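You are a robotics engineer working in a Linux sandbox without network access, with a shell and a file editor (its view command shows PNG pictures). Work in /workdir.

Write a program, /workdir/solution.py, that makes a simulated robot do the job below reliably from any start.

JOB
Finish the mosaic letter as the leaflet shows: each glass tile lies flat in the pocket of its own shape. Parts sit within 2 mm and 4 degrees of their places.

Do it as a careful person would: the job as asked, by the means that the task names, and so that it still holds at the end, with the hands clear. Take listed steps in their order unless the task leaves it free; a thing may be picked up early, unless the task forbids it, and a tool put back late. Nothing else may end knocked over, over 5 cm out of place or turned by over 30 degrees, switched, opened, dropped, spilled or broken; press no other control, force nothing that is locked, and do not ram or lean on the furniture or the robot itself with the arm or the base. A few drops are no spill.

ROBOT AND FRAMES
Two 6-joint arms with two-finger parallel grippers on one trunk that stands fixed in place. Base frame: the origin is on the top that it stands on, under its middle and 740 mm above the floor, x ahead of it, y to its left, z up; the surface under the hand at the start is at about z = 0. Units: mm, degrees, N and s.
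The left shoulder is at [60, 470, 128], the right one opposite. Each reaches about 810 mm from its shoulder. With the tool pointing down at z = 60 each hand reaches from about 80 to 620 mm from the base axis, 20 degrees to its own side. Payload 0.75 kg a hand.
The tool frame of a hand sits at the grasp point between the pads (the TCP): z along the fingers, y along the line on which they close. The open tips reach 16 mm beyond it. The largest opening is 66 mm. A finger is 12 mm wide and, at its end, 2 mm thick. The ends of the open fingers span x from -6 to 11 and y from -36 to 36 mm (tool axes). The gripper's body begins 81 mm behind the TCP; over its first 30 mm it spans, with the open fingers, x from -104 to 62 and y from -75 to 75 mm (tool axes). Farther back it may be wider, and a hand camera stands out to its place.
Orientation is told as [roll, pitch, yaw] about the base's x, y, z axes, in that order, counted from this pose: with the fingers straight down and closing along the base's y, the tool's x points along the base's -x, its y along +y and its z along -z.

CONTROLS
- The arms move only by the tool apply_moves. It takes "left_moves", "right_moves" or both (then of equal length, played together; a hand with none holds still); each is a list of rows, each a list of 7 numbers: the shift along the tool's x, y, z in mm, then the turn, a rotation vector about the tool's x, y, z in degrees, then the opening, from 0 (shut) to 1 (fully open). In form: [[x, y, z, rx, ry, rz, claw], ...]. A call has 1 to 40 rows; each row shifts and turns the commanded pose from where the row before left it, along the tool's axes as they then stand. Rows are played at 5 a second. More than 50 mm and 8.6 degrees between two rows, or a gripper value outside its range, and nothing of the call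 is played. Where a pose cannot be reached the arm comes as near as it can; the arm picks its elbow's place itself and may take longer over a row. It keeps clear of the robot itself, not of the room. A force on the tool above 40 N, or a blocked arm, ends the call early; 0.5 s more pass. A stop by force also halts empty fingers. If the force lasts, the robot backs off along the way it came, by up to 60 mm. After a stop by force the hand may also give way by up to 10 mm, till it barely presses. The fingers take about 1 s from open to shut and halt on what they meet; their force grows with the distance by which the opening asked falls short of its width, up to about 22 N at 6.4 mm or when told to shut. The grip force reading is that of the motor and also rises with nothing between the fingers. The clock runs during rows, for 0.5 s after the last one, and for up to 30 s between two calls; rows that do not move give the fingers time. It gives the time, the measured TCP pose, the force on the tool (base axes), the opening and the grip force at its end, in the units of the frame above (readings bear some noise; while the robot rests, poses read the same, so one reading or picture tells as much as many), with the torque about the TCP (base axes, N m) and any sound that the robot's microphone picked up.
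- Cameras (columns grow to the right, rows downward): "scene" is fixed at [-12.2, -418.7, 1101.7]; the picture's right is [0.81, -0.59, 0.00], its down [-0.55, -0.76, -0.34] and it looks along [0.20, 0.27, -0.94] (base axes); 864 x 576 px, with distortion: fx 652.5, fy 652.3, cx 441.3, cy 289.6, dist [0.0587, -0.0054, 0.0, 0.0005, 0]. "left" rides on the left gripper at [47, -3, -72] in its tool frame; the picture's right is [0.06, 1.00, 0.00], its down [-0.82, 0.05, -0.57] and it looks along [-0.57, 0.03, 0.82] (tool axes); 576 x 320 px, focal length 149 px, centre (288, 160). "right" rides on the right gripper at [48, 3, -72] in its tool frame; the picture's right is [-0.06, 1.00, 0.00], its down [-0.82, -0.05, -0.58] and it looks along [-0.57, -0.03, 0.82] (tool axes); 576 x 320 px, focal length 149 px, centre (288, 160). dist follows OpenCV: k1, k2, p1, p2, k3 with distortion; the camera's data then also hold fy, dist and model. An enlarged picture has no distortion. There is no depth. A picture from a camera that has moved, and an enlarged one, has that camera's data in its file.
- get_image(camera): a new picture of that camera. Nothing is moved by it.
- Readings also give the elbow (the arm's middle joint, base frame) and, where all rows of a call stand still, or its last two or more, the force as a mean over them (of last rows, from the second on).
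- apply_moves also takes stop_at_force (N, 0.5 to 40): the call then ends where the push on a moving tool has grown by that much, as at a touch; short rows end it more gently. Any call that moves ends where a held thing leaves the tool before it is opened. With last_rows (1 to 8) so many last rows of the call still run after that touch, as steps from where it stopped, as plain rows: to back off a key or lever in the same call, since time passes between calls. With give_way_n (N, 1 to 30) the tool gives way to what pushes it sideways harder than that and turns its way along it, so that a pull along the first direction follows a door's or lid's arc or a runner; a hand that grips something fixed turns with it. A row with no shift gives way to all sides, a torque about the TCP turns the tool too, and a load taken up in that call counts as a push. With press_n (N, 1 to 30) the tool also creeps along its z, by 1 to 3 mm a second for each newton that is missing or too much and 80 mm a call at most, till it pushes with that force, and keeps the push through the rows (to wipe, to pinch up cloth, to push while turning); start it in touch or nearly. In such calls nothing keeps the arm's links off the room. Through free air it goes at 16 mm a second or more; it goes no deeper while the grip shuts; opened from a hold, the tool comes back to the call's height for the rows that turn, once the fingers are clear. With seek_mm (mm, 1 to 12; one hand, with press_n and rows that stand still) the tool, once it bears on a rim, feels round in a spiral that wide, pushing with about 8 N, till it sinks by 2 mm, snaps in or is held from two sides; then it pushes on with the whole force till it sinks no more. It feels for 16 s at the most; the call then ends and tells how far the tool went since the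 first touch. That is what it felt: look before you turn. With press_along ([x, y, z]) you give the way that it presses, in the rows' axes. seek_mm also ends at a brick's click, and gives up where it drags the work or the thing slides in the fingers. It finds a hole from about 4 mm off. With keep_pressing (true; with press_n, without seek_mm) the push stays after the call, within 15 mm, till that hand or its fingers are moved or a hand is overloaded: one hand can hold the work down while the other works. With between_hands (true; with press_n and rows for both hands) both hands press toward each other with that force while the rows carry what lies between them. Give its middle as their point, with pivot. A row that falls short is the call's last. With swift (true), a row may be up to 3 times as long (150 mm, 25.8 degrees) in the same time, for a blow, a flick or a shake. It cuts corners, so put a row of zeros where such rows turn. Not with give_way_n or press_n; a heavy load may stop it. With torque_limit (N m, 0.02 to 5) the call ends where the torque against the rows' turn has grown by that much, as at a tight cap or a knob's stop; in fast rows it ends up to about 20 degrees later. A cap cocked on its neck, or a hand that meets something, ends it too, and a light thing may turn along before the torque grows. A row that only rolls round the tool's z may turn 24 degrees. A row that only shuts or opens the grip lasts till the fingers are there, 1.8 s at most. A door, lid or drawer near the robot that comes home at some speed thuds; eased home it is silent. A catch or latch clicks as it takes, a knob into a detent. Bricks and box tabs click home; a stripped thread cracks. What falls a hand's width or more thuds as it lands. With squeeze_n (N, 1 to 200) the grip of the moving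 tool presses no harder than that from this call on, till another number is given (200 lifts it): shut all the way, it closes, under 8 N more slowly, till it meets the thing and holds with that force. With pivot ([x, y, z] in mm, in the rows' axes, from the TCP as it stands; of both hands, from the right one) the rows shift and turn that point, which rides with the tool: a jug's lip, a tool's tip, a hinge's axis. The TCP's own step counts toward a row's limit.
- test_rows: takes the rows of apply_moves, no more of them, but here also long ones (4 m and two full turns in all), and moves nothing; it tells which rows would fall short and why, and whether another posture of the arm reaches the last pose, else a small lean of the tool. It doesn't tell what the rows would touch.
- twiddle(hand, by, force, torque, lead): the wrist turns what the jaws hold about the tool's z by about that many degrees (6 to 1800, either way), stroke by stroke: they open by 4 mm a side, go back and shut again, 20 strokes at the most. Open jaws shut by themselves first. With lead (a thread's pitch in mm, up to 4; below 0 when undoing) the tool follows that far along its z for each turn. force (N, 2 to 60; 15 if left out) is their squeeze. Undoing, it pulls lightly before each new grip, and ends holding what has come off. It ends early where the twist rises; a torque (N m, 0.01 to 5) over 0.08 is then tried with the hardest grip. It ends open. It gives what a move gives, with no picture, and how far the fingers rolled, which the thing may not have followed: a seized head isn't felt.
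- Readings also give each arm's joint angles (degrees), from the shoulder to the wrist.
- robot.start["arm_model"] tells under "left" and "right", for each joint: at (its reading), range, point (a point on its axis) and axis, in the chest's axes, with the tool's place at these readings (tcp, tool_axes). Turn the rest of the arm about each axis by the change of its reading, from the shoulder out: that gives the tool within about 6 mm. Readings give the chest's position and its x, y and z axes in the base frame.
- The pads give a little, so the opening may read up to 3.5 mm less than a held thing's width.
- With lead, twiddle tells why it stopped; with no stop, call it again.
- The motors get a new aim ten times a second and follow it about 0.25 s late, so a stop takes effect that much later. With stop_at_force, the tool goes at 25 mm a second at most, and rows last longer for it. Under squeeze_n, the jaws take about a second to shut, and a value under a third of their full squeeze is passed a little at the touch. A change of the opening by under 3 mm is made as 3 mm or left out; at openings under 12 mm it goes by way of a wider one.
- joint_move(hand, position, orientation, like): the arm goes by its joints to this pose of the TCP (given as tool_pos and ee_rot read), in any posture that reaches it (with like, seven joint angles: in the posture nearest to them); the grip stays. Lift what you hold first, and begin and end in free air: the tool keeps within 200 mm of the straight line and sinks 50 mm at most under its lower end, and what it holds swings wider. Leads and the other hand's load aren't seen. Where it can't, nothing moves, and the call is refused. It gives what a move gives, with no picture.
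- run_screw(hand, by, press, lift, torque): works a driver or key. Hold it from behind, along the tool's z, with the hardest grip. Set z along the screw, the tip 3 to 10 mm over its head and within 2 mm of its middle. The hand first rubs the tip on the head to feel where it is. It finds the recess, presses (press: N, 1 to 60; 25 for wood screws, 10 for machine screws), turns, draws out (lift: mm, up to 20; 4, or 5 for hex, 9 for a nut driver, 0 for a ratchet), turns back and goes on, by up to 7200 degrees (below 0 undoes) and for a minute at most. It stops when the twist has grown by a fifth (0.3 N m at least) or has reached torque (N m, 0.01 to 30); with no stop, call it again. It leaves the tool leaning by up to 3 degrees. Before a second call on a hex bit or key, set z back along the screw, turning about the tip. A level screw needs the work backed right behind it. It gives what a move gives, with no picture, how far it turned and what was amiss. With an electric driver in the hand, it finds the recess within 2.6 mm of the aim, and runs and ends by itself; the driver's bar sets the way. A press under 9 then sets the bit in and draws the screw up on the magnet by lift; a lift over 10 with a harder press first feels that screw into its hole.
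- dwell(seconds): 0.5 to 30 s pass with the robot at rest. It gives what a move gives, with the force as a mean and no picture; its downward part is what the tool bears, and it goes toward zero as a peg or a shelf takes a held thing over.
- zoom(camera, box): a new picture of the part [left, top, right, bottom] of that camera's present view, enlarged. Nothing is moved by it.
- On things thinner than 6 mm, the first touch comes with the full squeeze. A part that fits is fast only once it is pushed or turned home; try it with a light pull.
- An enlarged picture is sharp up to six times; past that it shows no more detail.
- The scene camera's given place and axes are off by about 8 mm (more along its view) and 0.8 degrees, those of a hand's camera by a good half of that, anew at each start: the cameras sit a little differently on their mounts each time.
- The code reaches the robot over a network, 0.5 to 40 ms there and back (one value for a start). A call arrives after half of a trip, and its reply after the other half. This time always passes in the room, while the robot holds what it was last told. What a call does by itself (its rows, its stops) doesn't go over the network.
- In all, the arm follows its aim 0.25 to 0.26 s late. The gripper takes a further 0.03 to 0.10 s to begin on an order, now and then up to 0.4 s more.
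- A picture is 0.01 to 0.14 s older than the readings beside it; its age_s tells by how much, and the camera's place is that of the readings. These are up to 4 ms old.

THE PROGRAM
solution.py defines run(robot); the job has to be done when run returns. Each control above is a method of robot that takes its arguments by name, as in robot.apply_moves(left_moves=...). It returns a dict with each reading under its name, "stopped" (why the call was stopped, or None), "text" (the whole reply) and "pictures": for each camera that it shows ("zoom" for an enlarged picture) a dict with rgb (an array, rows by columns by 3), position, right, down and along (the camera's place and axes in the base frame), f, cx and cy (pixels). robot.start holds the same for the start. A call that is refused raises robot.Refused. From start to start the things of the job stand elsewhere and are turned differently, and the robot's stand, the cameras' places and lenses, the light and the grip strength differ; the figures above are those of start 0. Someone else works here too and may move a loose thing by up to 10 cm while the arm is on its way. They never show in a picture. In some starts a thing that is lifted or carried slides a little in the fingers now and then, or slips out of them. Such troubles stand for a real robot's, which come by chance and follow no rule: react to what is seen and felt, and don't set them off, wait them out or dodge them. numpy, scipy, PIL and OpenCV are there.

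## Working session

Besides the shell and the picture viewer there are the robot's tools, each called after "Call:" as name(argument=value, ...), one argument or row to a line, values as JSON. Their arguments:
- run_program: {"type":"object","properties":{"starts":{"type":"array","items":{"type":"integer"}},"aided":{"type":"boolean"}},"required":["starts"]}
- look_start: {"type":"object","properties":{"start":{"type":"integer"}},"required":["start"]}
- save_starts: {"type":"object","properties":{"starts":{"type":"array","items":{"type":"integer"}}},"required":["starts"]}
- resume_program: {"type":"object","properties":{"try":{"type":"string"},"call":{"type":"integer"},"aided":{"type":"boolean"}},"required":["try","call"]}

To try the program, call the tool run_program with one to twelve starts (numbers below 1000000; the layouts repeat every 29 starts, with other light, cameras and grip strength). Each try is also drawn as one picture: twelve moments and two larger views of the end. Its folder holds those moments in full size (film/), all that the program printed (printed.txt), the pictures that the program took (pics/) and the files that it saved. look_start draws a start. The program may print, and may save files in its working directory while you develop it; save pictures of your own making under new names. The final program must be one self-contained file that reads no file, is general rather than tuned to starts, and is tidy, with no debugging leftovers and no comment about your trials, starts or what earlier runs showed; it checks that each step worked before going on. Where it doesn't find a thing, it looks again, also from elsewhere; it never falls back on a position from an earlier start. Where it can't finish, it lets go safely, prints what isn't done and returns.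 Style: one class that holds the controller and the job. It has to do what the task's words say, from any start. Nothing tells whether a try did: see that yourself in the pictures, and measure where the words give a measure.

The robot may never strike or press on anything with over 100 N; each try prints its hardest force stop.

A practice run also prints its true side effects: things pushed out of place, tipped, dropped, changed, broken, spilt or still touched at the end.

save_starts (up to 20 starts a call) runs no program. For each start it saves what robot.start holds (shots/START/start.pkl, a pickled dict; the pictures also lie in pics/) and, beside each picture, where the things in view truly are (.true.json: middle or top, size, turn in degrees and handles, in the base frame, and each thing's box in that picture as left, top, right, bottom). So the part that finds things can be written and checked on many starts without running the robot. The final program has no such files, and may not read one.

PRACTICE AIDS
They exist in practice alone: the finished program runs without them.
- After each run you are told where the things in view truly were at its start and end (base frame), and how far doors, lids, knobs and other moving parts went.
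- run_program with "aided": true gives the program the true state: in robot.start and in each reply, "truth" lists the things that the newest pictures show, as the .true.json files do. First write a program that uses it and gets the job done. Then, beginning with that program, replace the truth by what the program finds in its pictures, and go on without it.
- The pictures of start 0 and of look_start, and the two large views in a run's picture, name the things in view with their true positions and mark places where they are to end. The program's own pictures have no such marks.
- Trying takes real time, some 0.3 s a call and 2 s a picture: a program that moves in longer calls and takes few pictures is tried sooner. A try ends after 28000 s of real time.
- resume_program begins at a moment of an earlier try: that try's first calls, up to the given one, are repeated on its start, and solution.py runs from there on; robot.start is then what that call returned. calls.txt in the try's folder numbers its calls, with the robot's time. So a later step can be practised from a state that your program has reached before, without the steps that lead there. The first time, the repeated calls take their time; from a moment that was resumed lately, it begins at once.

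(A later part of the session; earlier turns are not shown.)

```bash
cd /workdir; cat src/c_move.py
```

```text
    # -------------------------------------------------------------- kinematics

    def make_arm(self, name):
        start = self.robot.start
        model = start["arm_model"][name]
        chest = rigid(start["chest position"], axes=np.array(start["chest axes"]).T)
        used = [i for i, axis in enumerate(model["axis"]) if any(axis)]
        lens = self.make_view(start["pictures"][name])
        arm = SimpleNamespace(
            name=name, used=used, zero=np.radians(model["at"])[used], limits=np.radians(model["range"])[used],
            points=moved(chest, np.array(model["point"])[used]),
            axes=unit(np.array(model["axis"])[used] @ chest[:3, :3].T),
            tool=chest @ rigid(model["tcp"], axes=np.array(model["tool_axes"]).T),
            lens=lens, base=np.eye(4), errors=np.zeros(6), tip=rigid(FINGERTIPS),
            sightings=[], lead=FRICTION_LEAD.copy(), aim=None, gap=FULL_OPENING, load=None, parked=False)
        arm.mount = inverse(self.read_tool(arm) @ arm.tip) @ lens.pose
        return arm

    def read_tool(self, arm):
        turn = Rotation.from_euler("xyz", self.reading[arm.name + "_ee_rot"], degrees=True).as_matrix()
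        return rigid(self.reading[arm.name + "_tool_pos"], axes=turn @ TOOL_DOWN)

    def opening(self, arm):
        return self.reading[arm.name + "_opening"]

    @staticmethod
    def chain(arm, joints, base=None, tip=None):
        """The pose of the arm's end at these joint angles, and its Jacobian."""
        pose, axes, points = np.eye(4) if base is None else base, [], []
        for axis, point, angle in zip(arm.axes, arm.points, joints - arm.zero):
            axes.append(pose[:3, :3] @ axis)
            points.append(moved(pose, point))
            link = rigid(rotvec=axis * angle)
            link[:3, 3] = point - link[:3, :3] @ point
            pose = pose @ link
        pose = pose @ arm.tool if tip is None else pose @ arm.tool @ tip
        return pose, np.vstack([np.cross(axes, pose[:3, 3] - points).T, np.transpose(axes)])

    def forward(self, arm, joints):
        """The calibrated grip pose at these joint readings, and its Jacobian."""
        return self.chain(arm, joints + arm.errors, arm.base, arm.tip)

    def joints(self, arm):
        """The joint readings, made finer by the reading of the tool's pose."""
        joints = np.radians(self.reading[arm.name + "_joint angles"])[arm.used]
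        pose, jacobian = self.chain(arm, joints)
        weights = np.r_[[10.0] * 3, [10 / DEG] * 3]
        system = np.vstack([jacobian * weights[:, None], np.eye(6) * 10 / DEG])
        misses = np.r_[offset(self.read_tool(arm), pose) * weights, np.zeros(6)]
        return joints + np.linalg.lstsq(system, misses, rcond=None)[0]

    def grip_pose(self, arm):
        return self.forward(arm, self.joints(arm))[0]

    def shoulder(self, arm):
        return moved(arm.base, arm.points[1])

    def solve(self, arm, goal, near=None):
        """Joint readings that put the grip at goal, elbow up and short of every limit and the wall; else None."""
        if near is None:
            wrist = moved(goal @ inverse(arm.tip) @ inverse(arm.tool), arm.points[4]) - self.shoulder(arm)
            links = np.linalg.norm(np.diff(arm.points[[1, 2, 4]], axis=0), axis=1)
            if not 0.2 < np.linalg.norm(wrist) / links.sum() < 0.985:
                return None
            bearing = np.arctan2(wrist[1], wrist[0])
            roll = wrapped(yaw_of(goal) + np.pi - bearing)
            near = np.array([bearing * arm.axes[0, 2], 0.2, 1.5, 0.0, 1.4, roll * -arm.axes[0, 2]])
        joints = near.copy()
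        for _ in range(25):
            pose, jacobian = self.forward(arm, joints)
            step = np.linalg.lstsq(jacobian, offset(goal, pose), rcond=None)[0]
            joints += step * min(1.0, 0.4 / max(np.abs(step).max(), 1e-9))
            if np.abs(step).max() < 1e-4:
                free = (joints > arm.limits[:, 0] + 3 * DEG) & (joints < arm.limits[:, 1] - 3 * DEG)
                bent = joints[2] > min(24 * DEG, near[2] - 2 * DEG)
                return joints if free.all() and bent and self.elbow_room(arm, joints) > 4 else None
        return None

    # --------------------------------------------------------------- obstacles

    def low_distance(self, points, tiles=True, without=None):
        """How far points lie from the blank, its jig and the tiles."""
        local = moved(inverse(self.blank), points)
        radius = np.hypot(np.minimum(local[..., 0] - BEND_X, 0), local[..., 1])
        aside = np.maximum(np.maximum(BEND_INNER - radius, radius - BEND_OUTER), local[..., 0] - TIPS_X)
        gaps = [corner_distance(aside, local[..., 2] - RIM_HEIGHT)]
        gaps += [prism_distance(local, rectangle(*block), JIG_HEIGHT) for block in JIG_BLOCKS]
        if tiles:
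            gaps += [prism_distance(moved(inverse(pose), points), self.shapes[k], TILE_HEIGHT)
                     for k, pose in self.tile_poses().items() if k != without]
        return np.min(gaps, axis=0)

    def leaflet_distance(self, points):
        local = moved(inverse(self.leaflet), points)
        section = np.array([(0, 0), (LEAFLET_DEPTH, 0), (LEAFLET_DEPTH, LEAFLET_TOP[1]), LEAFLET_TOP], float)
        return prism_distance(np.stack([local[..., 0], local[..., 2], np.abs(local[..., 1])], axis=-1),
                              section, LEAFLET_WIDTH / 2)

    def tall_distance(self, points):
        """How far points lie from the wall, the supplies and the leaflet, less what its place may be off by."""
        x, y, z = np.moveaxis(moved(inverse(self.blank), points), -1, 0)
        supplies = prism_distance(np.stack([x, np.abs(y), z], axis=-1), rectangle(*SUPPLIES), SUPPLIES_HEIGHT)
        return np.min([WALL_Y - y, supplies, self.leaflet_distance(points) - 7], axis=0)

    def elbow_room(self, arm, joints):
        """How far the top of the upper arm, which leans back as the hand draws in, stays from the wall."""
        if self.blank is None:
            return np.inf
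        waist, pitch = (joints + arm.errors)[:2]
        length, width, thickness = UPPER_ARM
        aside = length * np.sin(pitch) * np.sin(waist * arm.axes[0, 2]) + width * abs(np.cos(waist)) + thickness
        return WALL_Y - moved(inverse(self.blank), self.shoulder(arm))[1] - aside

    def robot_distance(self, points):
        """How far points lie from the mast and the arms' feet."""
        gaps = [np.linalg.norm(points - ball[:3], axis=-1) - ball[3] for ball in MAST]
        gaps += [corner_distance(np.linalg.norm(points[..., :2] - self.shoulder(arm)[:2], axis=-1) - radius,
                                 points[..., 2] - height) for arm in self.arms for radius, height in ARM_FOOT]
        return np.min(gaps, axis=0)

    def clearance(self, grips, gap, without=None, load=None):
        """The least room, over these grip poses, round the gripper and its load with the fingers gap apart.

        Gives the room to the low things, to the tall things and to the robot.
        """
        balls = [GRIPPER_BODY]
        for side in (1, -1):
            corners = finger_corners(gap, side, (0, 7, 15, 28, 45)).reshape(-1, 2, 2, 3)
            balls.append(np.pad(np.vstack([corners.reshape(-1, 3), *corners.mean(axis=1)]), ((0, 0), (0, 1))))
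        if load:
            edge = outline(self.shapes[load.tile], 0.0, 8.0, 0.0)[:, 0]
            balls.append(np.pad(moved(load.pose, edge), ((0, 0), (0, 1))))
        balls = np.vstack(balls)
        points = np.array([moved(grip, balls[:, :3]) for grip in grips])
        gaps = self.low_distance(points, without=without), self.tall_distance(points), self.robot_distance(points)
        return (np.array(gaps) - balls[:, 3]).min(axis=(1, 2))

    # ------------------------------------------------------------------ motion

    def rows(self, arm, aims):
        """The rows that lead from the present aim through these joint aims."""
        rows, last = [], self.chain(arm, arm.aim)[0]
        for aim in aims:
            pose = self.chain(arm, aim)[0]
            step = untwist(inverse(last) @ pose)
            parts = int(max(np.linalg.norm(step[:3]) / 49, np.linalg.norm(step[3:]) / (8.5 * DEG))) + 1
            rows += [row(twist(step * i / parts), twist(step * (i + 1) / parts), arm.gap / FULL_OPENING)
                     for i in range(parts)]
            last = pose
        return rows

    def play(self, arm, aims):
        """Move through joint aims; after a stop the robot aims at about where it is."""
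        rows, arm.parked = self.rows(arm, aims), False
        for first in range(0, len(rows), 40):
            self.reading = self.robot.apply_moves(**{arm.name + "_moves": rows[first:first + 40]})
            if self.reading["stopped"]:
                arm.aim = self.joints(arm) + arm.lead.mean(axis=0)
                raise Trouble(f"the {arm.name} arm {self.reading['stopped']}")
        arm.aim = aims[-1]

    def jump(self, arm, joints):
        """Go to joint angles by the robot's own move, which also makes its aim known exactly."""
        tool = self.chain(arm, joints)[0]
        like = np.zeros(7)
        like[arm.used] = np.degrees(joints)
        turn = Rotation.from_matrix(tool[:3, :3] @ TOOL_DOWN).as_euler("xyz", degrees=True)
        self.reading = self.robot.joint_move(hand=arm.name, position=tool[:3, 3].tolist(),
                                             orientation=turn.tolist(), like=like.tolist())
        arm.aim = joints

    def set_gap(self, arm, gap):
        arm.gap = float(np.clip(gap, 0, FULL_OPENING))
        self.play(arm, [arm.aim])

    def follow(self, arm, path):
        """Follow a path of joint angles, each aim leading its joint by what friction holds back."""
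        before = self.joints(arm)
        lead, ways, aims = arm.aim - before, np.zeros(6, int), []
        for last, joints in itertools.pairwise([before, *path]):
            moving = np.abs(joints - last) > 0.002 * DEG
            ways[moving] = np.sign(joints - last)[moving]
            lead = np.where(moving, np.where(ways > 0, *arm.lead[::-1]), lead)
            aims.append(joints + lead)
        self.play(arm, aims)

    def waypoints(self, arm, corners, pace):
        """Evenly timed joint angles along straight pieces in joint space, easing in and out."""
        lengths = []
        for a, b in itertools.pairwise(corners):
            speed = self.forward(arm, (a + b) / 2)[1] @ (b - a)
            lengths.append(max(np.linalg.norm(speed[:3]) / pace, np.linalg.norm(speed[3:]) / (7.5 * DEG), 0.01))
        marks = np.r_[0, np.cumsum(lengths)]
        speeds = np.convolve(np.ones(int(marks[-1]) + 1), (0.4, 0.35, 0.25))
        spots = np.cumsum(speeds) / speeds.sum() * marks[-1]
        return np.array([np.interp(spots, marks, column) for column in np.transpose(corners)]).T

    def route(self, arm, end):
        """The lowest clear path to these joint angles, nearer to the shoulder or farther if need be; else None."""
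        start = self.joints(arm)
        ends = [self.forward(arm, joints)[0] for joints in (start, end)]
        without = arm.load.tile if arm.load else None
        gap = max(arm.gap, self.opening(arm))
        needed = np.minimum((8, 15, 25), self.clearance(ends, gap, without, arm.load) - 2)
        for radii, height in itertools.product(((0, np.inf), (0, 400), (320, 400), (0, 280)), (0, 38, 60, 80, 120, 180)):
            vias = []
            for pose, joints in zip(ends, (start, end)):
                above = raised(pose, max(0.0, height - pose[2, 3]))
                outward = (pose[:3, 3] - self.shoulder(arm)) * (1, 1, 0)
                radius = np.linalg.norm(outward)
                aside = rigid(unit(outward) * (np.clip(radius, *radii) - radius)) @ above
                vias.append([self.solve(arm, via, joints) for via in (above, aside)])
            corners = [joints for joints in (start, *vias[0], *vias[1][::-1], end) if joints is not None]
            path = self.waypoints(arm, corners, 40)
            fine = np.vstack([path, (path[1:] + path[:-1]) / 2])
            grips = [self.forward(arm, joints)[0] for joints in fine]
            if (self.clearance(grips, gap, without, arm.load) >= needed).all() \
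                    and min(self.elbow_room(arm, joints) for joints in fine) > min(4, self.elbow_room(arm, start) - 1):
                return path
        return None

    def travel(self, arm, goal):
        """Bring the grip to goal through free air, with the other arm out of the way."""
        self.park(self.other(arm))
        end = self.solve(arm, goal)
        path = None if end is None else self.route(arm, end)
        if path is None:
            raise Trouble(f"no clear way for the {arm.name} arm")
        self.follow(arm, path)
        if np.linalg.norm(offset(goal, self.grip_pose(arm))[:3]) > 25:
            raise Trouble(f"the {arm.name} arm did not get where it was sent")

    def other(self, arm):
        return self.arms[arm is self.arms[0]]

    def park_pose(self, arm, yaw):
        return hand_pose(PARK[0], PARK[1] * np.sign(arm.points[1, 1]), PARK[2], yaw)

    def park(self, arm):
        if not arm.parked:
            end = self.solve(arm, self.park_pose(arm, 0.0))
            end[5] = np.clip(self.joints(arm)[5], -100 * DEG, 100 * DEG)
            path = self.route(arm, end)
            if path is None:
                raise Trouble(f"no clear way to park the {arm.name} arm")
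            self.follow(arm, path)
            arm.parked = True

    def shift(self, arm, goal):
        """A short, slow move of the grip."""
        start = self.joints(arm)
        end = self.solve(arm, goal, start)
        if end is None:
            raise Trouble(f"out of the {arm.name} arm's reach")
        self.follow(arm, self.waypoints(arm, [start, end], 16))

    def rise(self, arm, height):
        """Draw the hand straight up by this much, or as far as the arm reaches."""
        for share in (1.0, 0.7, 0.5, 0.3):
            goal = raised(self.grip_pose(arm), height * share)
            if self.solve(arm, goal) is not None:
                self.shift(arm, goal)
                return

    def steer(self, arm, goal, tolerance, tries=6):
        """Nudge the grip to goal within tolerance (sideways, up, tilt, yaw); tells whether it got there.

        Each joint sticks and jumps a little, so only those are moved that are likely to do good.
        An error in height counts as lying along the shoulder's swing, which the way down will take.
        """
        sideways, up, tilt, yaw = tolerance
        for attempt in itertools.count():
            joints = self.joints(arm)
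            pose, jacobian = self.forward(arm, joints)
            weights = np.eye(6)
            weights[:2, 2] = -jacobian[:2, 1] / jacobian[2, 1]
            weights /= np.array([sideways, sideways, up, tilt, tilt, yaw])[:, None]
            error, effects = weights @ offset(goal, pose), weights @ jacobian
            arrived = max(np.hypot(*error[:2]), np.abs(error[2:]).max()) < 1
            if arrived or attempt == tries:
                return arrived
            options = []
            for chosen in map(np.array, itertools.product((False, True), repeat=6)):
                change = np.zeros(6)
                change[chosen] = np.linalg.lstsq(effects[:, chosen], error, rcond=None)[0]
                scatter = np.square(effects[:, chosen] * JOINT_SCATTER[chosen]).sum()
                options.append((np.square(error - effects @ change).sum() + scatter, change))
            change = min(options[1:], key=lambda option: option[0])[1]
            self.nudge(arm, joints, change)

    def nudge(self, arm, joints, change):
        """Turn some joints a little while the others rest, and learn how far aims must lead."""
        ways = (change > 0).astype(int)
        lead = np.where(change == 0, self.resting_lead(arm, joints), arm.lead[ways, range(6)])
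        self.play(arm, [joints + lead + change * share for share in (0.5, 1.0)])
        after = self.joints(arm)
        for j in np.flatnonzero(change):
            short = joints[j] + change[j] - after[j]
            arm.lead[ways[j], j] += 0.6 * np.clip(short, -0.4 * DEG, 0.4 * DEG)

    @staticmethod
    def resting_lead(arm, joints):
        """Leads as near to the present ones as lie well within what friction holds."""
        middle, play = arm.lead.mean(axis=0), 0.25 * np.abs(arm.lead[1] - arm.lead[0])
        return np.clip(arm.aim - joints, middle - play, middle + play)

    # ------------------------------------------------------------- calibration

    def calibrate_mount(self, arm):
        """Find where the hand camera truly sits by the outline of the fingers, half and fully open."""
        sights = []
        for gap in (FULL_OPENING / 2, FULL_OPENING):
            self.set_gap(arm, gap)
            view = self.look(arm, moved(self.grip_pose(arm), [(0, -55, -15), (0, 55, -15), (0, 0, 5)]))
            view.pose, edges = arm.mount, finger_edges(self.opening(arm))
            sights.append((view, self.contrast(view, "finger", None), self.hidden(view, [], 0),
                           lambda _, edges=edges: edges))
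        shifts = np.array(list(itertools.product(np.arange(-11, 11.1, 0.8), repeat=3)))
        scores = 0
        for view, _, _, edges in sights:
            image, edge = np.log(view.image.mean(axis=2) + 15), edges(None)
            inner, outer = (sample(image, pixels(view, edge[:, 0] + by * edge[:, 2] + shifts[:, None]))
                            for by in (-1.0, 1.0))
            scores = scores + np.clip(np.nan_to_num(outer - inner), -0.6, 0.6).mean(axis=1)
        found = self.fit(sights, rigid(shifts[scores.argmax()]), "finger", (4, 4, 4, 0.005, 0.005, 0.005),
                         (1.5, 1.0, 0.6, 0.4))
        if found.support > 0.6:
            arm.mount = inverse(found.pose) @ arm.mount
        return found.support > 0.6

    def fit_arm(self, arm):
        """Fit the arm's foot, joint offsets and fingertips to where its camera has seen the blank."""
        foot = rigid(arm.points[1] * (1, 1, 0))
        spread = np.r_[40, 40, 3, np.radians([0.4, 0.4, 3]), np.radians([0.1, 1.5, 1.5, 3, 2, 2]),
                       1.5, 1.5, 1.5, np.radians([0.6, 0.6, 0.6])]

        def misses(scaled):
            values = scaled * spread
            arm.base, arm.errors = foot @ twist(values[:6]) @ inverse(foot), values[6:12]
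            arm.tip = rigid(FINGERTIPS) @ twist(values[12:])
            return np.concatenate([scaled] + [offset(self.blank @ grip, self.forward(arm, joints)[0])
                                              / np.repeat((0.5, 0.15 * DEG), 3) for joints, grip in arm.sightings])

        return misses(least_squares(misses, np.zeros(18), loss="soft_l1", f_scale=3.0, max_nfev=30).x)[18:]

    def sight_blank(self, arm):
        """Look at the blank from where the hand is, and add what is seen to the arm's calibration."""
        first = not arm.sightings
        view = self.look(arm, self.blank_corners(self.blank, 90 if first else 20))
        guesses = [self.blank]
        if first:
            area = self.blank[:2, 3] - 110, self.blank[:2, 3] + 110
            guesses = [flat_pose(x, y, 0, yaw) for _, x, y, yaw, _ in
                       self.match_outlines(view, area, [self.rough_rim()], RIM_HEIGHT, RIM_HEIGHT, 3)]
        for guess in guesses * 2:
            spread, pivot = ((4, 4, 7, 0.05, 0.05, 0.03), guess) if first else ((4, 4, 4, 0.03, 0.03, 0.03), view.pose)
            pose = self.scan_blank(view, guess, spread, pivot)
            found = self.fit_blank(view, pose, (20, 20, 20, 0.1, 0.1, 0.1), (2.0, 1.5, 1.0, 0.7, 0.5))
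            if found.support > 0.6 and found.matched.sum() > 200:
                arm.sightings.append((self.joints(arm), inverse(found.pose) @ self.grip_pose(arm)))
                self.fit_arm(arm)
                return True
        return False

    def calibrate(self, arm):
        """Calibrate an arm by looking at the blank from several sides."""
        for short, aside, height, turn in CALIBRATION_VIEWS:
            toward = self.blank[:2, 3] - self.shoulder(arm)[:2]
            radius = min(np.linalg.norm(toward) - short, 620 - 0.9 * height)
            bearing = np.arctan2(toward[1], toward[0]) + aside / radius
            x, y = self.shoulder(arm)[:2] + radius * np.array([np.cos(bearing), np.sin(bearing)])
            goal = hand_pose(x, y, height, bearing + turn * DEG)
            if self.solve(arm, goal) is not None and self.clearance([goal], arm.gap).min() > 25:
                self.travel(arm, goal)
                self.sight_blank(arm)
            if len(arm.sightings) >= 5:
                break
        self.anchor()
        return len(arm.sightings) >= 3

    def anchor(self):
        """Move the map so that the calibrated arms stand where the robot's model has them."""
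        arms = [arm for arm in self.arms if arm.sightings]
        if not arms:
            return
        seen, told = np.array([self.shoulder(arm) for arm in arms]), np.array([arm.points[1] for arm in arms])
        yaw = wrapped(np.arctan2(*(told[0] - told[-1])[1::-1]) - np.arctan2(*(seen[0] - seen[-1])[1::-1]))
        change = flat_pose(*told.mean(axis=0)[:2], 0, yaw) @ rigid((*-seen.mean(axis=0)[:2], 0))
        self.blank, self.leaflet, self.scene.pose = (change @ p for p in (self.blank, self.leaflet, self.scene.pose))
        for arm in arms:
            arm.base = change @ arm.base
```

```bash
cd /workdir; cat src/d_plan.py
```

```text
    # ---------------------------------------------------------------- planning

    def grasps(self, k):
        """Ways to hold a tile by two opposite sides; pose is the grip's in the tile's frame."""
        shape, normals = self.shapes[k], side_normals(self.shapes[k])
        grasps = []
        for sides in map(list, itertools.permutations(range(len(shape)), 2)):
            skew = np.arccos(np.clip(-normals[sides[0]] @ normals[sides[1]], -1, 1))
            across = unit(normals[sides[0]] - normals[sides[1]])
            along = np.array([across[1], -across[0]])
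            spans = np.sort([shape[sides] @ along, np.roll(shape, -1, axis=0)[sides] @ along], axis=0)
            low, high = spans[0].max(), spans[1].min()
            if skew > 20 * DEG or high - low < 6:
                continue
            margin = min(6.0, (high - low) / 2)
            spot = np.clip(0, low + margin, high - margin) * along
            faces = (normals[sides] * (shape[sides] - spot)).sum(axis=1) / (normals[sides] @ across)
            width = faces[0] - faces[1]
            for lean in np.radians([0, -12, 12, -24, 24, -36, 36, -48, 48]) if width < 57 else ():
                pose = hand_pose(*(spot + faces.mean() * across), GRIP_HEIGHT + 3 * abs(np.sin(lean)),
                                 np.arctan2(along[1], along[0])) @ rigid(rotvec=(0, lean, 0))
                cost = (lean / (14 * DEG)) ** 2 + (skew / (9 * DEG)) ** 2 + 0.05 * np.linalg.norm(spot)
                grasps.append(SimpleNamespace(pose=pose, width=width, cost=cost))
        return sorted(grasps, key=lambda grasp: grasp.cost)

    def strain(self, arm, grip, hover):
        """A cost for holding the grip at this pose and above it; infinite out of reach."""
        joints = self.solve(arm, grip)
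        if joints is None or self.solve(arm, raised(grip, hover), joints) is None:
            return np.inf
        return max(0.0, 50 - joints[2] / DEG) / 15 + max(0.0, abs(joints[5]) / DEG - 160) / 4

    def table_cost(self, arm, k, pose, grasp):
        """A cost for taking a tile from this pose, or leaving it there; infinite if that cannot be done."""
        grip = pose @ grasp.pose
        cost = grasp.cost + self.strain(arm, grip, HOVER)
        if cost == np.inf:
            return cost
        room = self.clearance([grip, raised(grip, HOVER)], grasp.width + 7, without=k)
        return cost + (np.maximum((9, 12, 25) - room, 0) / (3, 4, 10)).sum() if room.min() > 0.5 else np.inf

    def laying_costs(self, k):
        """The arms and grasps that can lay a tile, as (cost, arm, grasp)."""
        seat = self.blank @ self.seats[k]
        onward = unit((self.seats[min(k + 1, len(POCKETS) - 1)] - self.seats[max(k - 1, 0)])[:3, 3])
        options = []
        for arm, grasp in itertools.product(self.arms, self.grasps(k)):
            grip = seat @ grasp.pose
            cost = grasp.cost + self.strain(arm, grip, HOVER) + 0.7 * (1 - grasp.pose[:3, 0] @ onward)
            if cost < 9 and self.clearance([raised(grip, 2)], grasp.width + 5, without=k).min() > 0.8:
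                options.append((cost, arm, grasp))
        return sorted(options, key=lambda option: option[0])

    def allowed(self, arm, grip):
        """Whether the robot, which keeps clear of itself, would let the arm come down to this pose."""
        joints = self.solve(arm, grip)
        believed = self.chain(arm, joints, tip=arm.tip)[0]
        if self.clearance([believed], FULL_OPENING)[2] > 30 and joints[2] < 140 * DEG:
            return True
        self.park(self.other(arm))
        path = self.route(arm, self.solve(arm, raised(grip, HOVER), joints))
        if path is None:
            return False
        aims = [arm.aim, *path[::-1 - len(path) // 35][::-1], joints + arm.lead[0], joints + arm.lead[1]]
        rows = [row(self.chain(arm, a)[0], self.chain(arm, b)[0], 1.0) for a, b in itertools.pairwise(aims)]
        return "every row is in reach" in self.robot.test_rows(**{arm.name + "_moves": rows})["text"]

    def room(self, k, points):
        """The room round these points for handling a tile there."""
        return np.min([self.low_distance(points, without=k), self.tall_distance(points) - 25,
                       self.robot_distance(points) - 35], axis=0)

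    def free_spots(self, k, pose):
        """Places with room for a tile, now at pose, and for fingers round it, as (cost, place), the better first."""
        (x0, y0), (x1, y1) = WORK_AREA
        spots = at_height(list(itertools.product(np.arange(40, x1 - 100, 15), np.arange(y0 + 150, y1 - 150, 15))), 3)
        room = self.room(k, spots) - np.linalg.norm(self.shapes[k], axis=1).max()
        detour = sum(np.linalg.norm(spots - end[:3, 3], axis=1) for end in (pose, self.blank @ self.seats[k]))
        costs = detour / 250 + np.maximum(22 - room, 0) / 6
        return [(costs[i], spots[i, :2]) for i in np.argsort(costs) if room[i] > 4]

    def relay(self, k, pose, arm, grasp):
        """The best pose to set a tile, now at pose, down in, so that it can be taken for laying; else None."""
        laying, options = self.laying_costs(k), []
        for spot_cost, spot in self.free_spots(k, pose):
            reach = {other.name: np.linalg.norm(spot - self.shoulder(other)[:2]) for other in self.arms}
            takers = [option for option in laying if reach[option[1].name] < 585 and option[0] < laying[0][0] + 2][:2]
            if reach[arm.name] > 640 or not takers:
                continue
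            for yaw in np.arange(12) * 30 * DEG:
                lying = flat_pose(*spot, 0, yaw_of(pose) + yaw)
                cost = spot_cost + abs(wrapped(yaw)) / 5 + self.table_cost(arm, k, lying, grasp) + self.whim(k)
                for laying_cost, taker, hold in takers if cost < np.inf else ():
                    total = cost + laying_cost + self.table_cost(taker, k, lying, hold)
                    options += [(total, lying)] if total < np.inf else []
            if len(options) > 250:
                break
        for _, lying in sorted(options, key=lambda option: option[0])[:12]:
            if self.allowed(arm, lying @ grasp.pose):
                return lying
        return None

    def whim(self, k):
        """A random cost that grows with the turns spent on a tile, so that a failing way is not tried for ever."""
        return max(0, self.turns[k] - 2) * 1.5 * self.random.random()

    def plan(self, k):
        """How to go on with a tile: an arm, its grasp and where to set the tile down (None: in its pocket).

        A tile that does not lie level is always set down first, so that it is then held squarely.
        """
        pose = self.loose[k]
        options = [(cost + self.table_cost(arm, k, pose, grasp) + self.whim(k), arm, grasp, True)
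                   for cost, arm, grasp in self.laying_costs(k) if tilt_of(pose) < 2 * DEG]
        options += [(self.table_cost(arm, k, pose, grasp) + (12 if self.turns[k] > 1 else 4) + self.whim(k),
                     arm, grasp, False) for arm in self.arms for grasp in self.grasps(k)]
        for cost, arm, grasp, direct in sorted(options, key=lambda option: option[0]):
            if cost < np.inf and self.allowed(arm, pose @ grasp.pose):
                spot = None if direct else self.relay(k, pose, arm, grasp)
                if direct or spot is not None:
                    return arm, grasp, spot
        return None

    def attitudes(self, place):
        """Arms, and poses at a place for a hand that points down or leans in the arm's plane; the plainest first."""
        arms = sorted(self.arms, key=lambda arm: np.linalg.norm(place - self.shoulder(arm)) + 100 * arm.parked)
        for lean, arm, turn in itertools.product((0, -15, 15, -30, 30, -45), arms, (0, 60, -60, 120, -120, 180)):
            bearing = np.arctan2(*(place - self.shoulder(arm))[1::-1])
            yield arm, flat_pose(*place, bearing) @ rigid(rotvec=(0, lean * DEG, 0)) @ hand_pose(0, 0, 0, turn * DEG)

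    def viewpoints(self, place, distance):
        """Arms and free poses from which their cameras see a place well from about this far."""
        for arm, attitude in self.attitudes(place):
            grip = attitude @ rigid(-arm.mount[:3, 3] - distance * LINE_OF_SIGHT)
            joints = self.solve(arm, grip)
            if joints is not None and -30 * DEG < joints[0] < 105 * DEG and joints[2] < 130 * DEG \
                    and (self.clearance([grip], FULL_OPENING) > (18, 25, 35)).all() and self.route(arm, joints) is not None:
                yield arm, grip

    def plan_drag(self, k):
        """An arm, where its shut fingers press on a hemmed-in tile, and the shift that gives it the most room."""
        pose = self.loose[k]
        edge = moved(pose, outline(self.shapes[k], 3.0, 8.0, 0.0)[:, 0])
        shifts = [45 * np.array([np.cos(way), np.sin(way), 0]) for way in np.arange(16) * 22.5 * DEG]
        gains = [sum(min(self.room(k, edge + share * shift).min(), 25) for share in (0.15, 0.3, 0.6, 1.0))
                 - 0.1 * np.linalg.norm(pose[:3, 3] + shift - self.blank[:3, 3]) + 5 * self.whim(k) for shift in shifts]
        for index in np.argsort(gains)[:-6:-1]:
            for arm, press in self.attitudes(moved(pose, (0, 0, TILE_HEIGHT))):
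                ends = [press, rigid(shifts[index]) @ press]
                if all(self.strain(arm, end, HOVER) < np.inf for end in ends) \
                        and self.clearance(ends, 0.0, without=k).min() > 1 and self.allowed(arm, press):
                    return arm, press, shifts[index]
        raise Trouble(f"tile {k + 1} cannot be reached")
```

```bash
cd /workdir; cat src/e_job.py; cat src/z_run.py
```

```text
    # --------------------------------------------------------------- searching

    def search(self, place, fallen=None):
        """Look with a hand camera at what lies round a place, also for a fallen tile, and enter it in the map."""
        for arm, grip in itertools.islice(self.viewpoints(np.r_[place[:2], 0], 270), 1):
            arm.gap = FULL_OPENING
            self.travel(arm, grip)
            area = place[:2] - 160, place[:2] + 160
            view = self.look(arm, at_height(rectangle(*area), 0))
            spotted = self.spot_tiles(view, area)
            self.note_tiles(spotted)
            if fallen in self.missing():
                self.note_tiles(spotted + self.spot_fallen(view, area, fallen))

    def search_round(self, place, k):
        """Look for a tile at a place, and then in a ring round it."""
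        for step in ((0, 0), (80, 0), (-80, 0), (0, 80), (0, -80)):
            if k in self.missing():
                self.search(place[:2] + step, k)

    def find_tiles(self, wanted, fallen=None):
        """Get these tiles into the map: by the scene camera, then by the hands.

        These look first where a missing tile was glimpsed, then where the robot's dark parts hide the table.
        """
        for arm in self.arms:
            self.park(arm)
        glimpses = sorted(self.survey(), key=lambda sighting: -sighting[0])
        grid = self.blank[:2, 3] + self.random.uniform(-25, 25, 2) + list(itertools.product(*SEARCH_GRID))
        grid = grid[self.leaflet_distance(at_height(grid, 5)) > 0]
        view, cell = self.look(None), list(itertools.product(range(-80, 81, 16), repeat=2))
        light = np.nan_to_num(sample(view.image.max(axis=2), pixels(view, at_height(grid[:, None] + cell, 0))))
        places, searched = list(grid[np.argsort(-(light < 0.6 * np.median(light)).mean(axis=1))]), []
        while places and set(wanted) & set(self.missing()):
            hints = [pose[:2, 3] for score, k, pose in glimpses
                     if score > 0.55 and k in self.missing() and apart(pose, self.loose.values())
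                     and all(np.linalg.norm(pose[:2, 3] - place) > 60 for place in searched)]
            searched.append(hints[0] if hints else places.pop(0))
            self.search(searched[-1], fallen)

    def locate(self, arm, k):
        """Look closely at a tile where the map has it, and correct the map."""
        expected = self.loose[k]
        view = self.look(arm, self.tile_corners(k, expected, 25))
        area, floor = (expected[:2, 3] - 55, expected[:2, 3] + 55), expected[2, 3] * (expected[2, 3] > 3)
        guesses = [flat_pose(*expected[:2, 3], floor, yaw_of(expected))]
        guesses += [pose for _, _, pose in self.match_tiles(view, area, [k], floor, 3)]
        found = self.fit_tile(view, k, guesses, (5, 5, 3 if floor else 0.7, 0.002, 0.002, 0.1))
        if found.support < 0.9 or floor:
            perched = self.fit_perched(view, k, [expected, found.pose])
            if perched.support > found.support + 0.08 and self.plausible(view, k, perched.pose):
                found = perched
        if found.support < 0.72 or found.seen < 0.5 or self.colour_match(view, k, found.pose) < 0.2:
            raise Trouble(f"tile {k + 1} is not where it was")
        level = found.pose[2, 3] < 2 and tilt_of(found.pose) < 4 * DEG
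        self.loose[k] = flat_pose(*found.pose[:3, 3], yaw_of(found.pose)) if level else found.pose

    # ------------------------------------------------------- picking and laying

    def check_load(self, arm, view, load, spread):
        """Measure anew how a tile sits in the fingers, where it may have slid; spread is in the grip's axes."""
        k, grip, about = load.tile, self.grip_pose(arm), inverse(load.pose)
        found = self.fit_tile(view, k, [grip @ load.pose], spread, about=about)
        if found.support < 0.88:
            slides = itertools.product((0, -4, 4, -8, 8, -12, 12), (0, 4), (0, -0.2, 0.2))
            guesses = [grip @ rigid((x, 0, z), (0, swing, 0)) @ load.pose for x, z, swing in slides]
            slid = self.fit_tile(view, k, guesses, (3, 0.5, 3, 0.005, 0.05, 0.03), about=about)
            found = slid if slid.support > max(0.8, found.support + 0.12) else found
        if found.support < 0.62:
            raise Trouble(f"tile {k + 1} does not sit in the fingers as it should")
        load.pose = inverse(grip) @ found.pose

    def grip(self, arm, k, grasp):
        """Bring the open fingers down beside a tile and shut them; gives the tile as it is seen to be held."""
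        goal = self.loose[k] @ grasp.pose
        self.shift(arm, goal)
        if not self.steer(arm, goal, (1.0, 1.0, 0.6 * DEG, 1.5 * DEG)) \
                and np.linalg.norm(offset(goal, self.grip_pose(arm))[:3]) > 3.5:
            raise Trouble(f"the fingers do not get down beside tile {k + 1}")
        self.set_gap(arm, 0)
        if not -5 < self.opening(arm) - grasp.width < 2.5:
            raise Trouble(f"the fingers missed tile {k + 1}")
        load = SimpleNamespace(tile=k, grasp=grasp, pose=inverse(self.grip_pose(arm)) @ self.loose[k])
        view = self.look(arm, self.tile_corners(k, self.loose[k], 8))
        self.check_load(arm, view, load, (2, 2, 0.6, 0.003, 0.003, 0.08))
        self.loose[k] = self.grip_pose(arm) @ load.pose
        return load

    def pick(self, arm, k, grasp):
        """From above a tile: grip it, once more if the fingers sit too high or too low, and lift it."""
        self.steer(arm, raised(self.loose[k] @ grasp.pose, HOVER - 8), (1.5, 6.0, 1.0 * DEG, 2.0 * DEG), 3)
        load = self.grip(arm, k, grasp)
        if abs(inverse(load.pose)[2, 3] - grasp.pose[2, 3]) > 2.2:
            self.set_gap(arm, grasp.width + 8)
            load = self.grip(arm, k, grasp)
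        arm.load = load
        del self.loose[k]
        self.rise(arm, HOVER)

    def release(self, arm):
        """Open the fingers a little and draw them up."""
        self.set_gap(arm, max(self.opening(arm), arm.gap) + 7)
        arm.load = None
        self.rise(arm, HOVER)

    def lower(self, arm, goal, beyond):
        """Swing the shoulder alone down to the height of goal and beyond; gives the height left over."""
        joints = self.joints(arm)
        pose, jacobian = self.forward(arm, joints)
        swing = np.eye(6)[1] * (goal[2, 3] - beyond - pose[2, 3]) / jacobian[2, 1]
        lead = self.resting_lead(arm, joints)
        lead[1] = arm.lead[int(swing[1] > 0), 1]
        self.play(arm, [joints + lead + swing * share for share in (0.25, 0.5, 0.75, 1.0)])
        return self.grip_pose(arm)[2, 3] - goal[2, 3]

    def set_down(self, arm, spot):
        """Leave the held tile on the table."""
        k, load = arm.load.tile, arm.load
        self.travel(arm, raised(spot, HOVER) @ inverse(load.pose))
        with contextlib.suppress(Trouble):
            view = self.look(arm, self.tile_corners(k, self.grip_pose(arm) @ load.pose, 12))
            self.check_load(arm, view, load, CARRIED)
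        goal = spot @ inverse(load.pose)
        self.shift(arm, raised(goal, 5))
        self.steer(arm, raised(goal, 4), (2.5, 2.5, 1.0 * DEG, 3 * DEG), 3)
        self.lower(arm, goal, 2.0)
        lying = self.grip_pose(arm) @ load.pose
        self.loose[k] = flat_pose(*lying[:2, 3], 0, yaw_of(lying))
        self.release(arm)

    def sight_seat(self, view, k):
        """A tile's seat as this picture shows it."""
        seat = self.seats[k]
        found = self.fit_blank(view, self.blank, (3, 3, 3, 0.01, 0.01, 0.02), (3.0, 2.0, 1.2, 0.8, 0.5), seat)
        if found.support < 0.6:
            found = self.fit_blank(view, self.blank, (6, 6, 6, 0.02, 0.02, 0.04), (8.0, 5.0, 3.0, 1.5, 0.8, 0.5), seat)
        return found.pose @ seat if found.support > 0.5 and found.matched.sum() > 40 else None

    def lay(self, arm):
        """Steer the held tile into its pocket and let go; after each miss, lift it and aim anew."""
        k, load = arm.load.tile, arm.load
        self.travel(arm, raised(self.blank @ self.seats[k], TILE_HEIGHT + 8) @ inverse(load.pose))
        for aside in (0, 0, 0.6, -0.6, 0, 1.1, -1.1):
            view = self.look(arm, self.tile_corners(k, self.blank @ self.seats[k], 50))
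            self.check_load(arm, view, load, CARRIED)
            view.covers.append(self.tile_corners(k, self.grip_pose(arm) @ load.pose))
            seat = self.sight_seat(view, k)
            if seat is None:
                raise Trouble(f"pocket {k + 1} is not seen")
            goal = seat @ inverse(load.pose) @ rigid((aside, 0, 0))
            if self.clearance([goal], self.opening(arm), without=k)[0] < -1.0 or self.strain(arm, goal, 15) == np.inf:
                raise Trouble(f"tile {k + 1} has slid too far in the fingers")
            if self.grip_pose(arm)[2, 3] - goal[2, 3] > TILE_HEIGHT:
                self.steer(arm, raised(goal, TILE_HEIGHT + 5), (1.5, 4.0, 1.0 * DEG, 2.0 * DEG), 3)
            brink = self.solve(arm, raised(goal, POCKET_DEPTH - 0.5), self.joints(arm))
            above = self.forward(arm, brink + np.eye(6)[1] * 4.0 / self.forward(arm, brink)[1][2, 1])[0]
            self.shift(arm, above)
            self.steer(arm, above, (0.35, 2.0, 1.0 * DEG, 0.6 * DEG), 10)
            if self.lower(arm, goal, 2.5) < POCKET_DEPTH - 1.8:
                self.release(arm)
                self.laid.add(k)
                return
            self.rise(arm, 6)
        raise Trouble(f"tile {k + 1} does not go into its pocket")

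    def seen_seated(self, arm, k):
        """Whether the hand camera shows a tile lying flat on its pocket's floor."""
        view = self.look(arm, self.tile_corners(k, self.blank @ self.seats[k], 50))
        seat = self.sight_seat(view, k)
        seat = self.blank @ self.seats[k] if seat is None else seat
        level = self.fit_tile(view, k, [seat], (1, 1, 0.1, 0.001, 0.001, 0.01), (2.0, 1.2, 0.8, 0.5))
        found = self.fit_tile(view, k, [level.pose, raised(seat, 3)], (2, 2, 2, 0.04, 0.04, 0.04))
        if found.support < 0.8:
            found = self.fit_perched(view, k, [seat])
        if found.support < 0.8 or found.support < level.support - 0.05:
            return level.support > 0.45 and self.colour_match(view, k, seat) > 0.3
        astray = moved(inverse(seat) @ found.pose, at_height(self.shapes[k], 0)) - at_height(self.shapes[k], 0)
        return -POCKET_DEPTH < astray[:, 2].max() < POCKET_DEPTH / 2 and np.abs(astray[:, :2]).max() < 3.5

    def verify(self, k, arm=None):
        """Make sure that a laid tile is seated, first by this arm from where it is, then from other sides."""
        if arm and self.seen_seated(arm, k):
            return
        for arm, grip in itertools.islice(self.viewpoints(moved(self.blank, self.seats[k][:3, 3]), 145), 2):
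            self.travel(arm, grip)
            if self.seen_seated(arm, k):
                return
        self.laid.remove(k)
        raise Trouble(f"tile {k + 1} does not lie flat in its pocket")

    def drag(self, k):
        """Draw a tile that cannot be gripped toward more room, with the shut fingers on its top."""
        arm, press, shift = self.plan_drag(k)
        hold = inverse(self.loose[k]) @ press
        arm.gap = FULL_OPENING
        self.travel(arm, raised(press, HOVER))
        self.locate(arm, k)
        press = self.loose[k] @ hold
        self.set_gap(arm, 0)
        self.steer(arm, raised(press, 10), (1.5, 4.0, 2.0 * DEG, 4.0 * DEG), 3)
        self.lower(arm, press, 3.0)
        self.shift(arm, rigid(shift) @ raised(press, -4.0))
        self.rise(arm, HOVER)
        self.search_round(self.loose.pop(k)[:3, 3] + shift, k)

    def handle(self, k):
        """Take a tile one stage further."""
        plan = self.plan(k)
        if plan is None:
            self.drag(k)
            return
        arm, grasp, spot = plan
        arm.gap = min(grasp.width + 16, FULL_OPENING)
        self.travel(arm, raised(self.loose[k] @ grasp.pose, HOVER))
        self.locate(arm, k)
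        self.pick(arm, k, grasp)
        if spot is None:
            self.lay(arm)
            self.verify(k, arm)
        else:
            self.set_down(arm, spot)

    # ----------------------------------------------------------------- the job

    def free_hand(self, arm):
        """After a trouble: draw a hand up and, if it still holds a tile, leave that on a free spot."""
        if arm.load and self.opening(arm) < arm.load.grasp.width - 12:
            arm.load = None
        elif not arm.load:
            self.release(arm)
        self.rise(arm, 30)
        with contextlib.suppress(self.robot.Refused):
            self.jump(arm, self.joints(arm) + arm.lead.mean(axis=0))
        if arm.load:
            spot = self.relay(arm.load.tile, self.grip_pose(arm) @ arm.load.pose, arm, arm.load.grasp)
            if spot is None:
                raise Trouble(f"there is no free spot for tile {arm.load.tile + 1}")
            self.set_down(arm, spot)

    def recover(self, k):
        """After a trouble with a tile: empty the hand at work and look anew where the tile may be."""
        for arm in [arm for arm in self.arms if not arm.parked]:
            self.free_hand(arm)
            if k not in self.laid:
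                self.search_round(self.loose.pop(k, self.grip_pose(arm))[:3, 3], k)

    def lookouts(self):
        """The cameras to try in turn: the scene camera, then each hand's from over the middle of the table."""
        yield None
        for arm in self.arms:
            side, parked = np.sign(arm.points[1, 1]), arm.aim
            self.jump(arm, self.solve(arm, hand_pose(170, 260 * side, 260, -45 * DEG * side)))
            try:
                yield arm
            finally:
                self.jump(arm, parked)
        yield None

    def prepare(self):
        """Move the arms out of the view, find the blank and the leaflet, and calibrate both arms."""
        for arm in self.arms:
            self.jump(arm, self.solve(arm, self.park_pose(arm, 0)))
            arm.parked = True
        for thing, find in (("blank", self.find_blank), ("leaflet", self.find_leaflet)):
            with contextlib.closing(self.lookouts()) as cameras:
                if not any(map(find, cameras)):
                    raise Trouble(f"the {thing} is not found")
        for arm in self.arms:
            for yaw in (60, -60, 120, None):
                if self.calibrate_mount(arm) or yaw is None:
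                    break
                self.travel(arm, self.park_pose(arm, yaw * DEG))
            if not self.calibrate(arm) and not self.calibrate(arm):
                raise Trouble(f"the {arm.name} hand's camera does not find the blank")

    def work(self):
        """Lay the tiles in their order, then look each one over again; after a trouble, recover and go on."""
        unchecked, shaken = list(range(len(POCKETS))), False
        while unchecked:
            k = (self.unlaid() + unchecked)[0]
            self.turns[k] += 1
            if self.turns[k] > MOST_TURNS:
                raise Trouble(f"tile {k + 1} could not be laid")
            try:
                if shaken:
                    self.recover(k)
                    shaken = False
                if k in self.laid:
                    self.verify(k)
                    unchecked.remove(k)
                    continue
                if k not in self.loose:
                    self.find_tiles(*((self.unlaid(), None) if self.turns[k] == 1 else ([k], k)))
                if k in self.loose:
                    self.handle(k)
            except (Trouble, self.robot.Refused) as trouble:
                print(f"{trouble}; looking again")
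                shaken = True

    def run(self):
        """Do the job, leave the hands empty and clear, and tell what is not done."""
        try:
            self.prepare()
            self.work()
        except (Trouble, self.robot.Refused) as trouble:
            print(f"Giving up: {trouble}.")
        for arm in self.arms if self.leaflet is not None else ():
            with contextlib.suppress(Trouble, self.robot.Refused):
                if self.unlaid() and not arm.parked:
                    self.free_hand(arm)
                self.park(arm)
        left_over = ", ".join(f"{k + 1} ({COLOURS[k]})" for k in self.unlaid())
        print(f"Not done: these tiles are not in their pockets: {left_over}." if left_over
              else "All twelve tiles lie flat in their pockets.")


def run(robot):
    Mosaic(robot).run()
```

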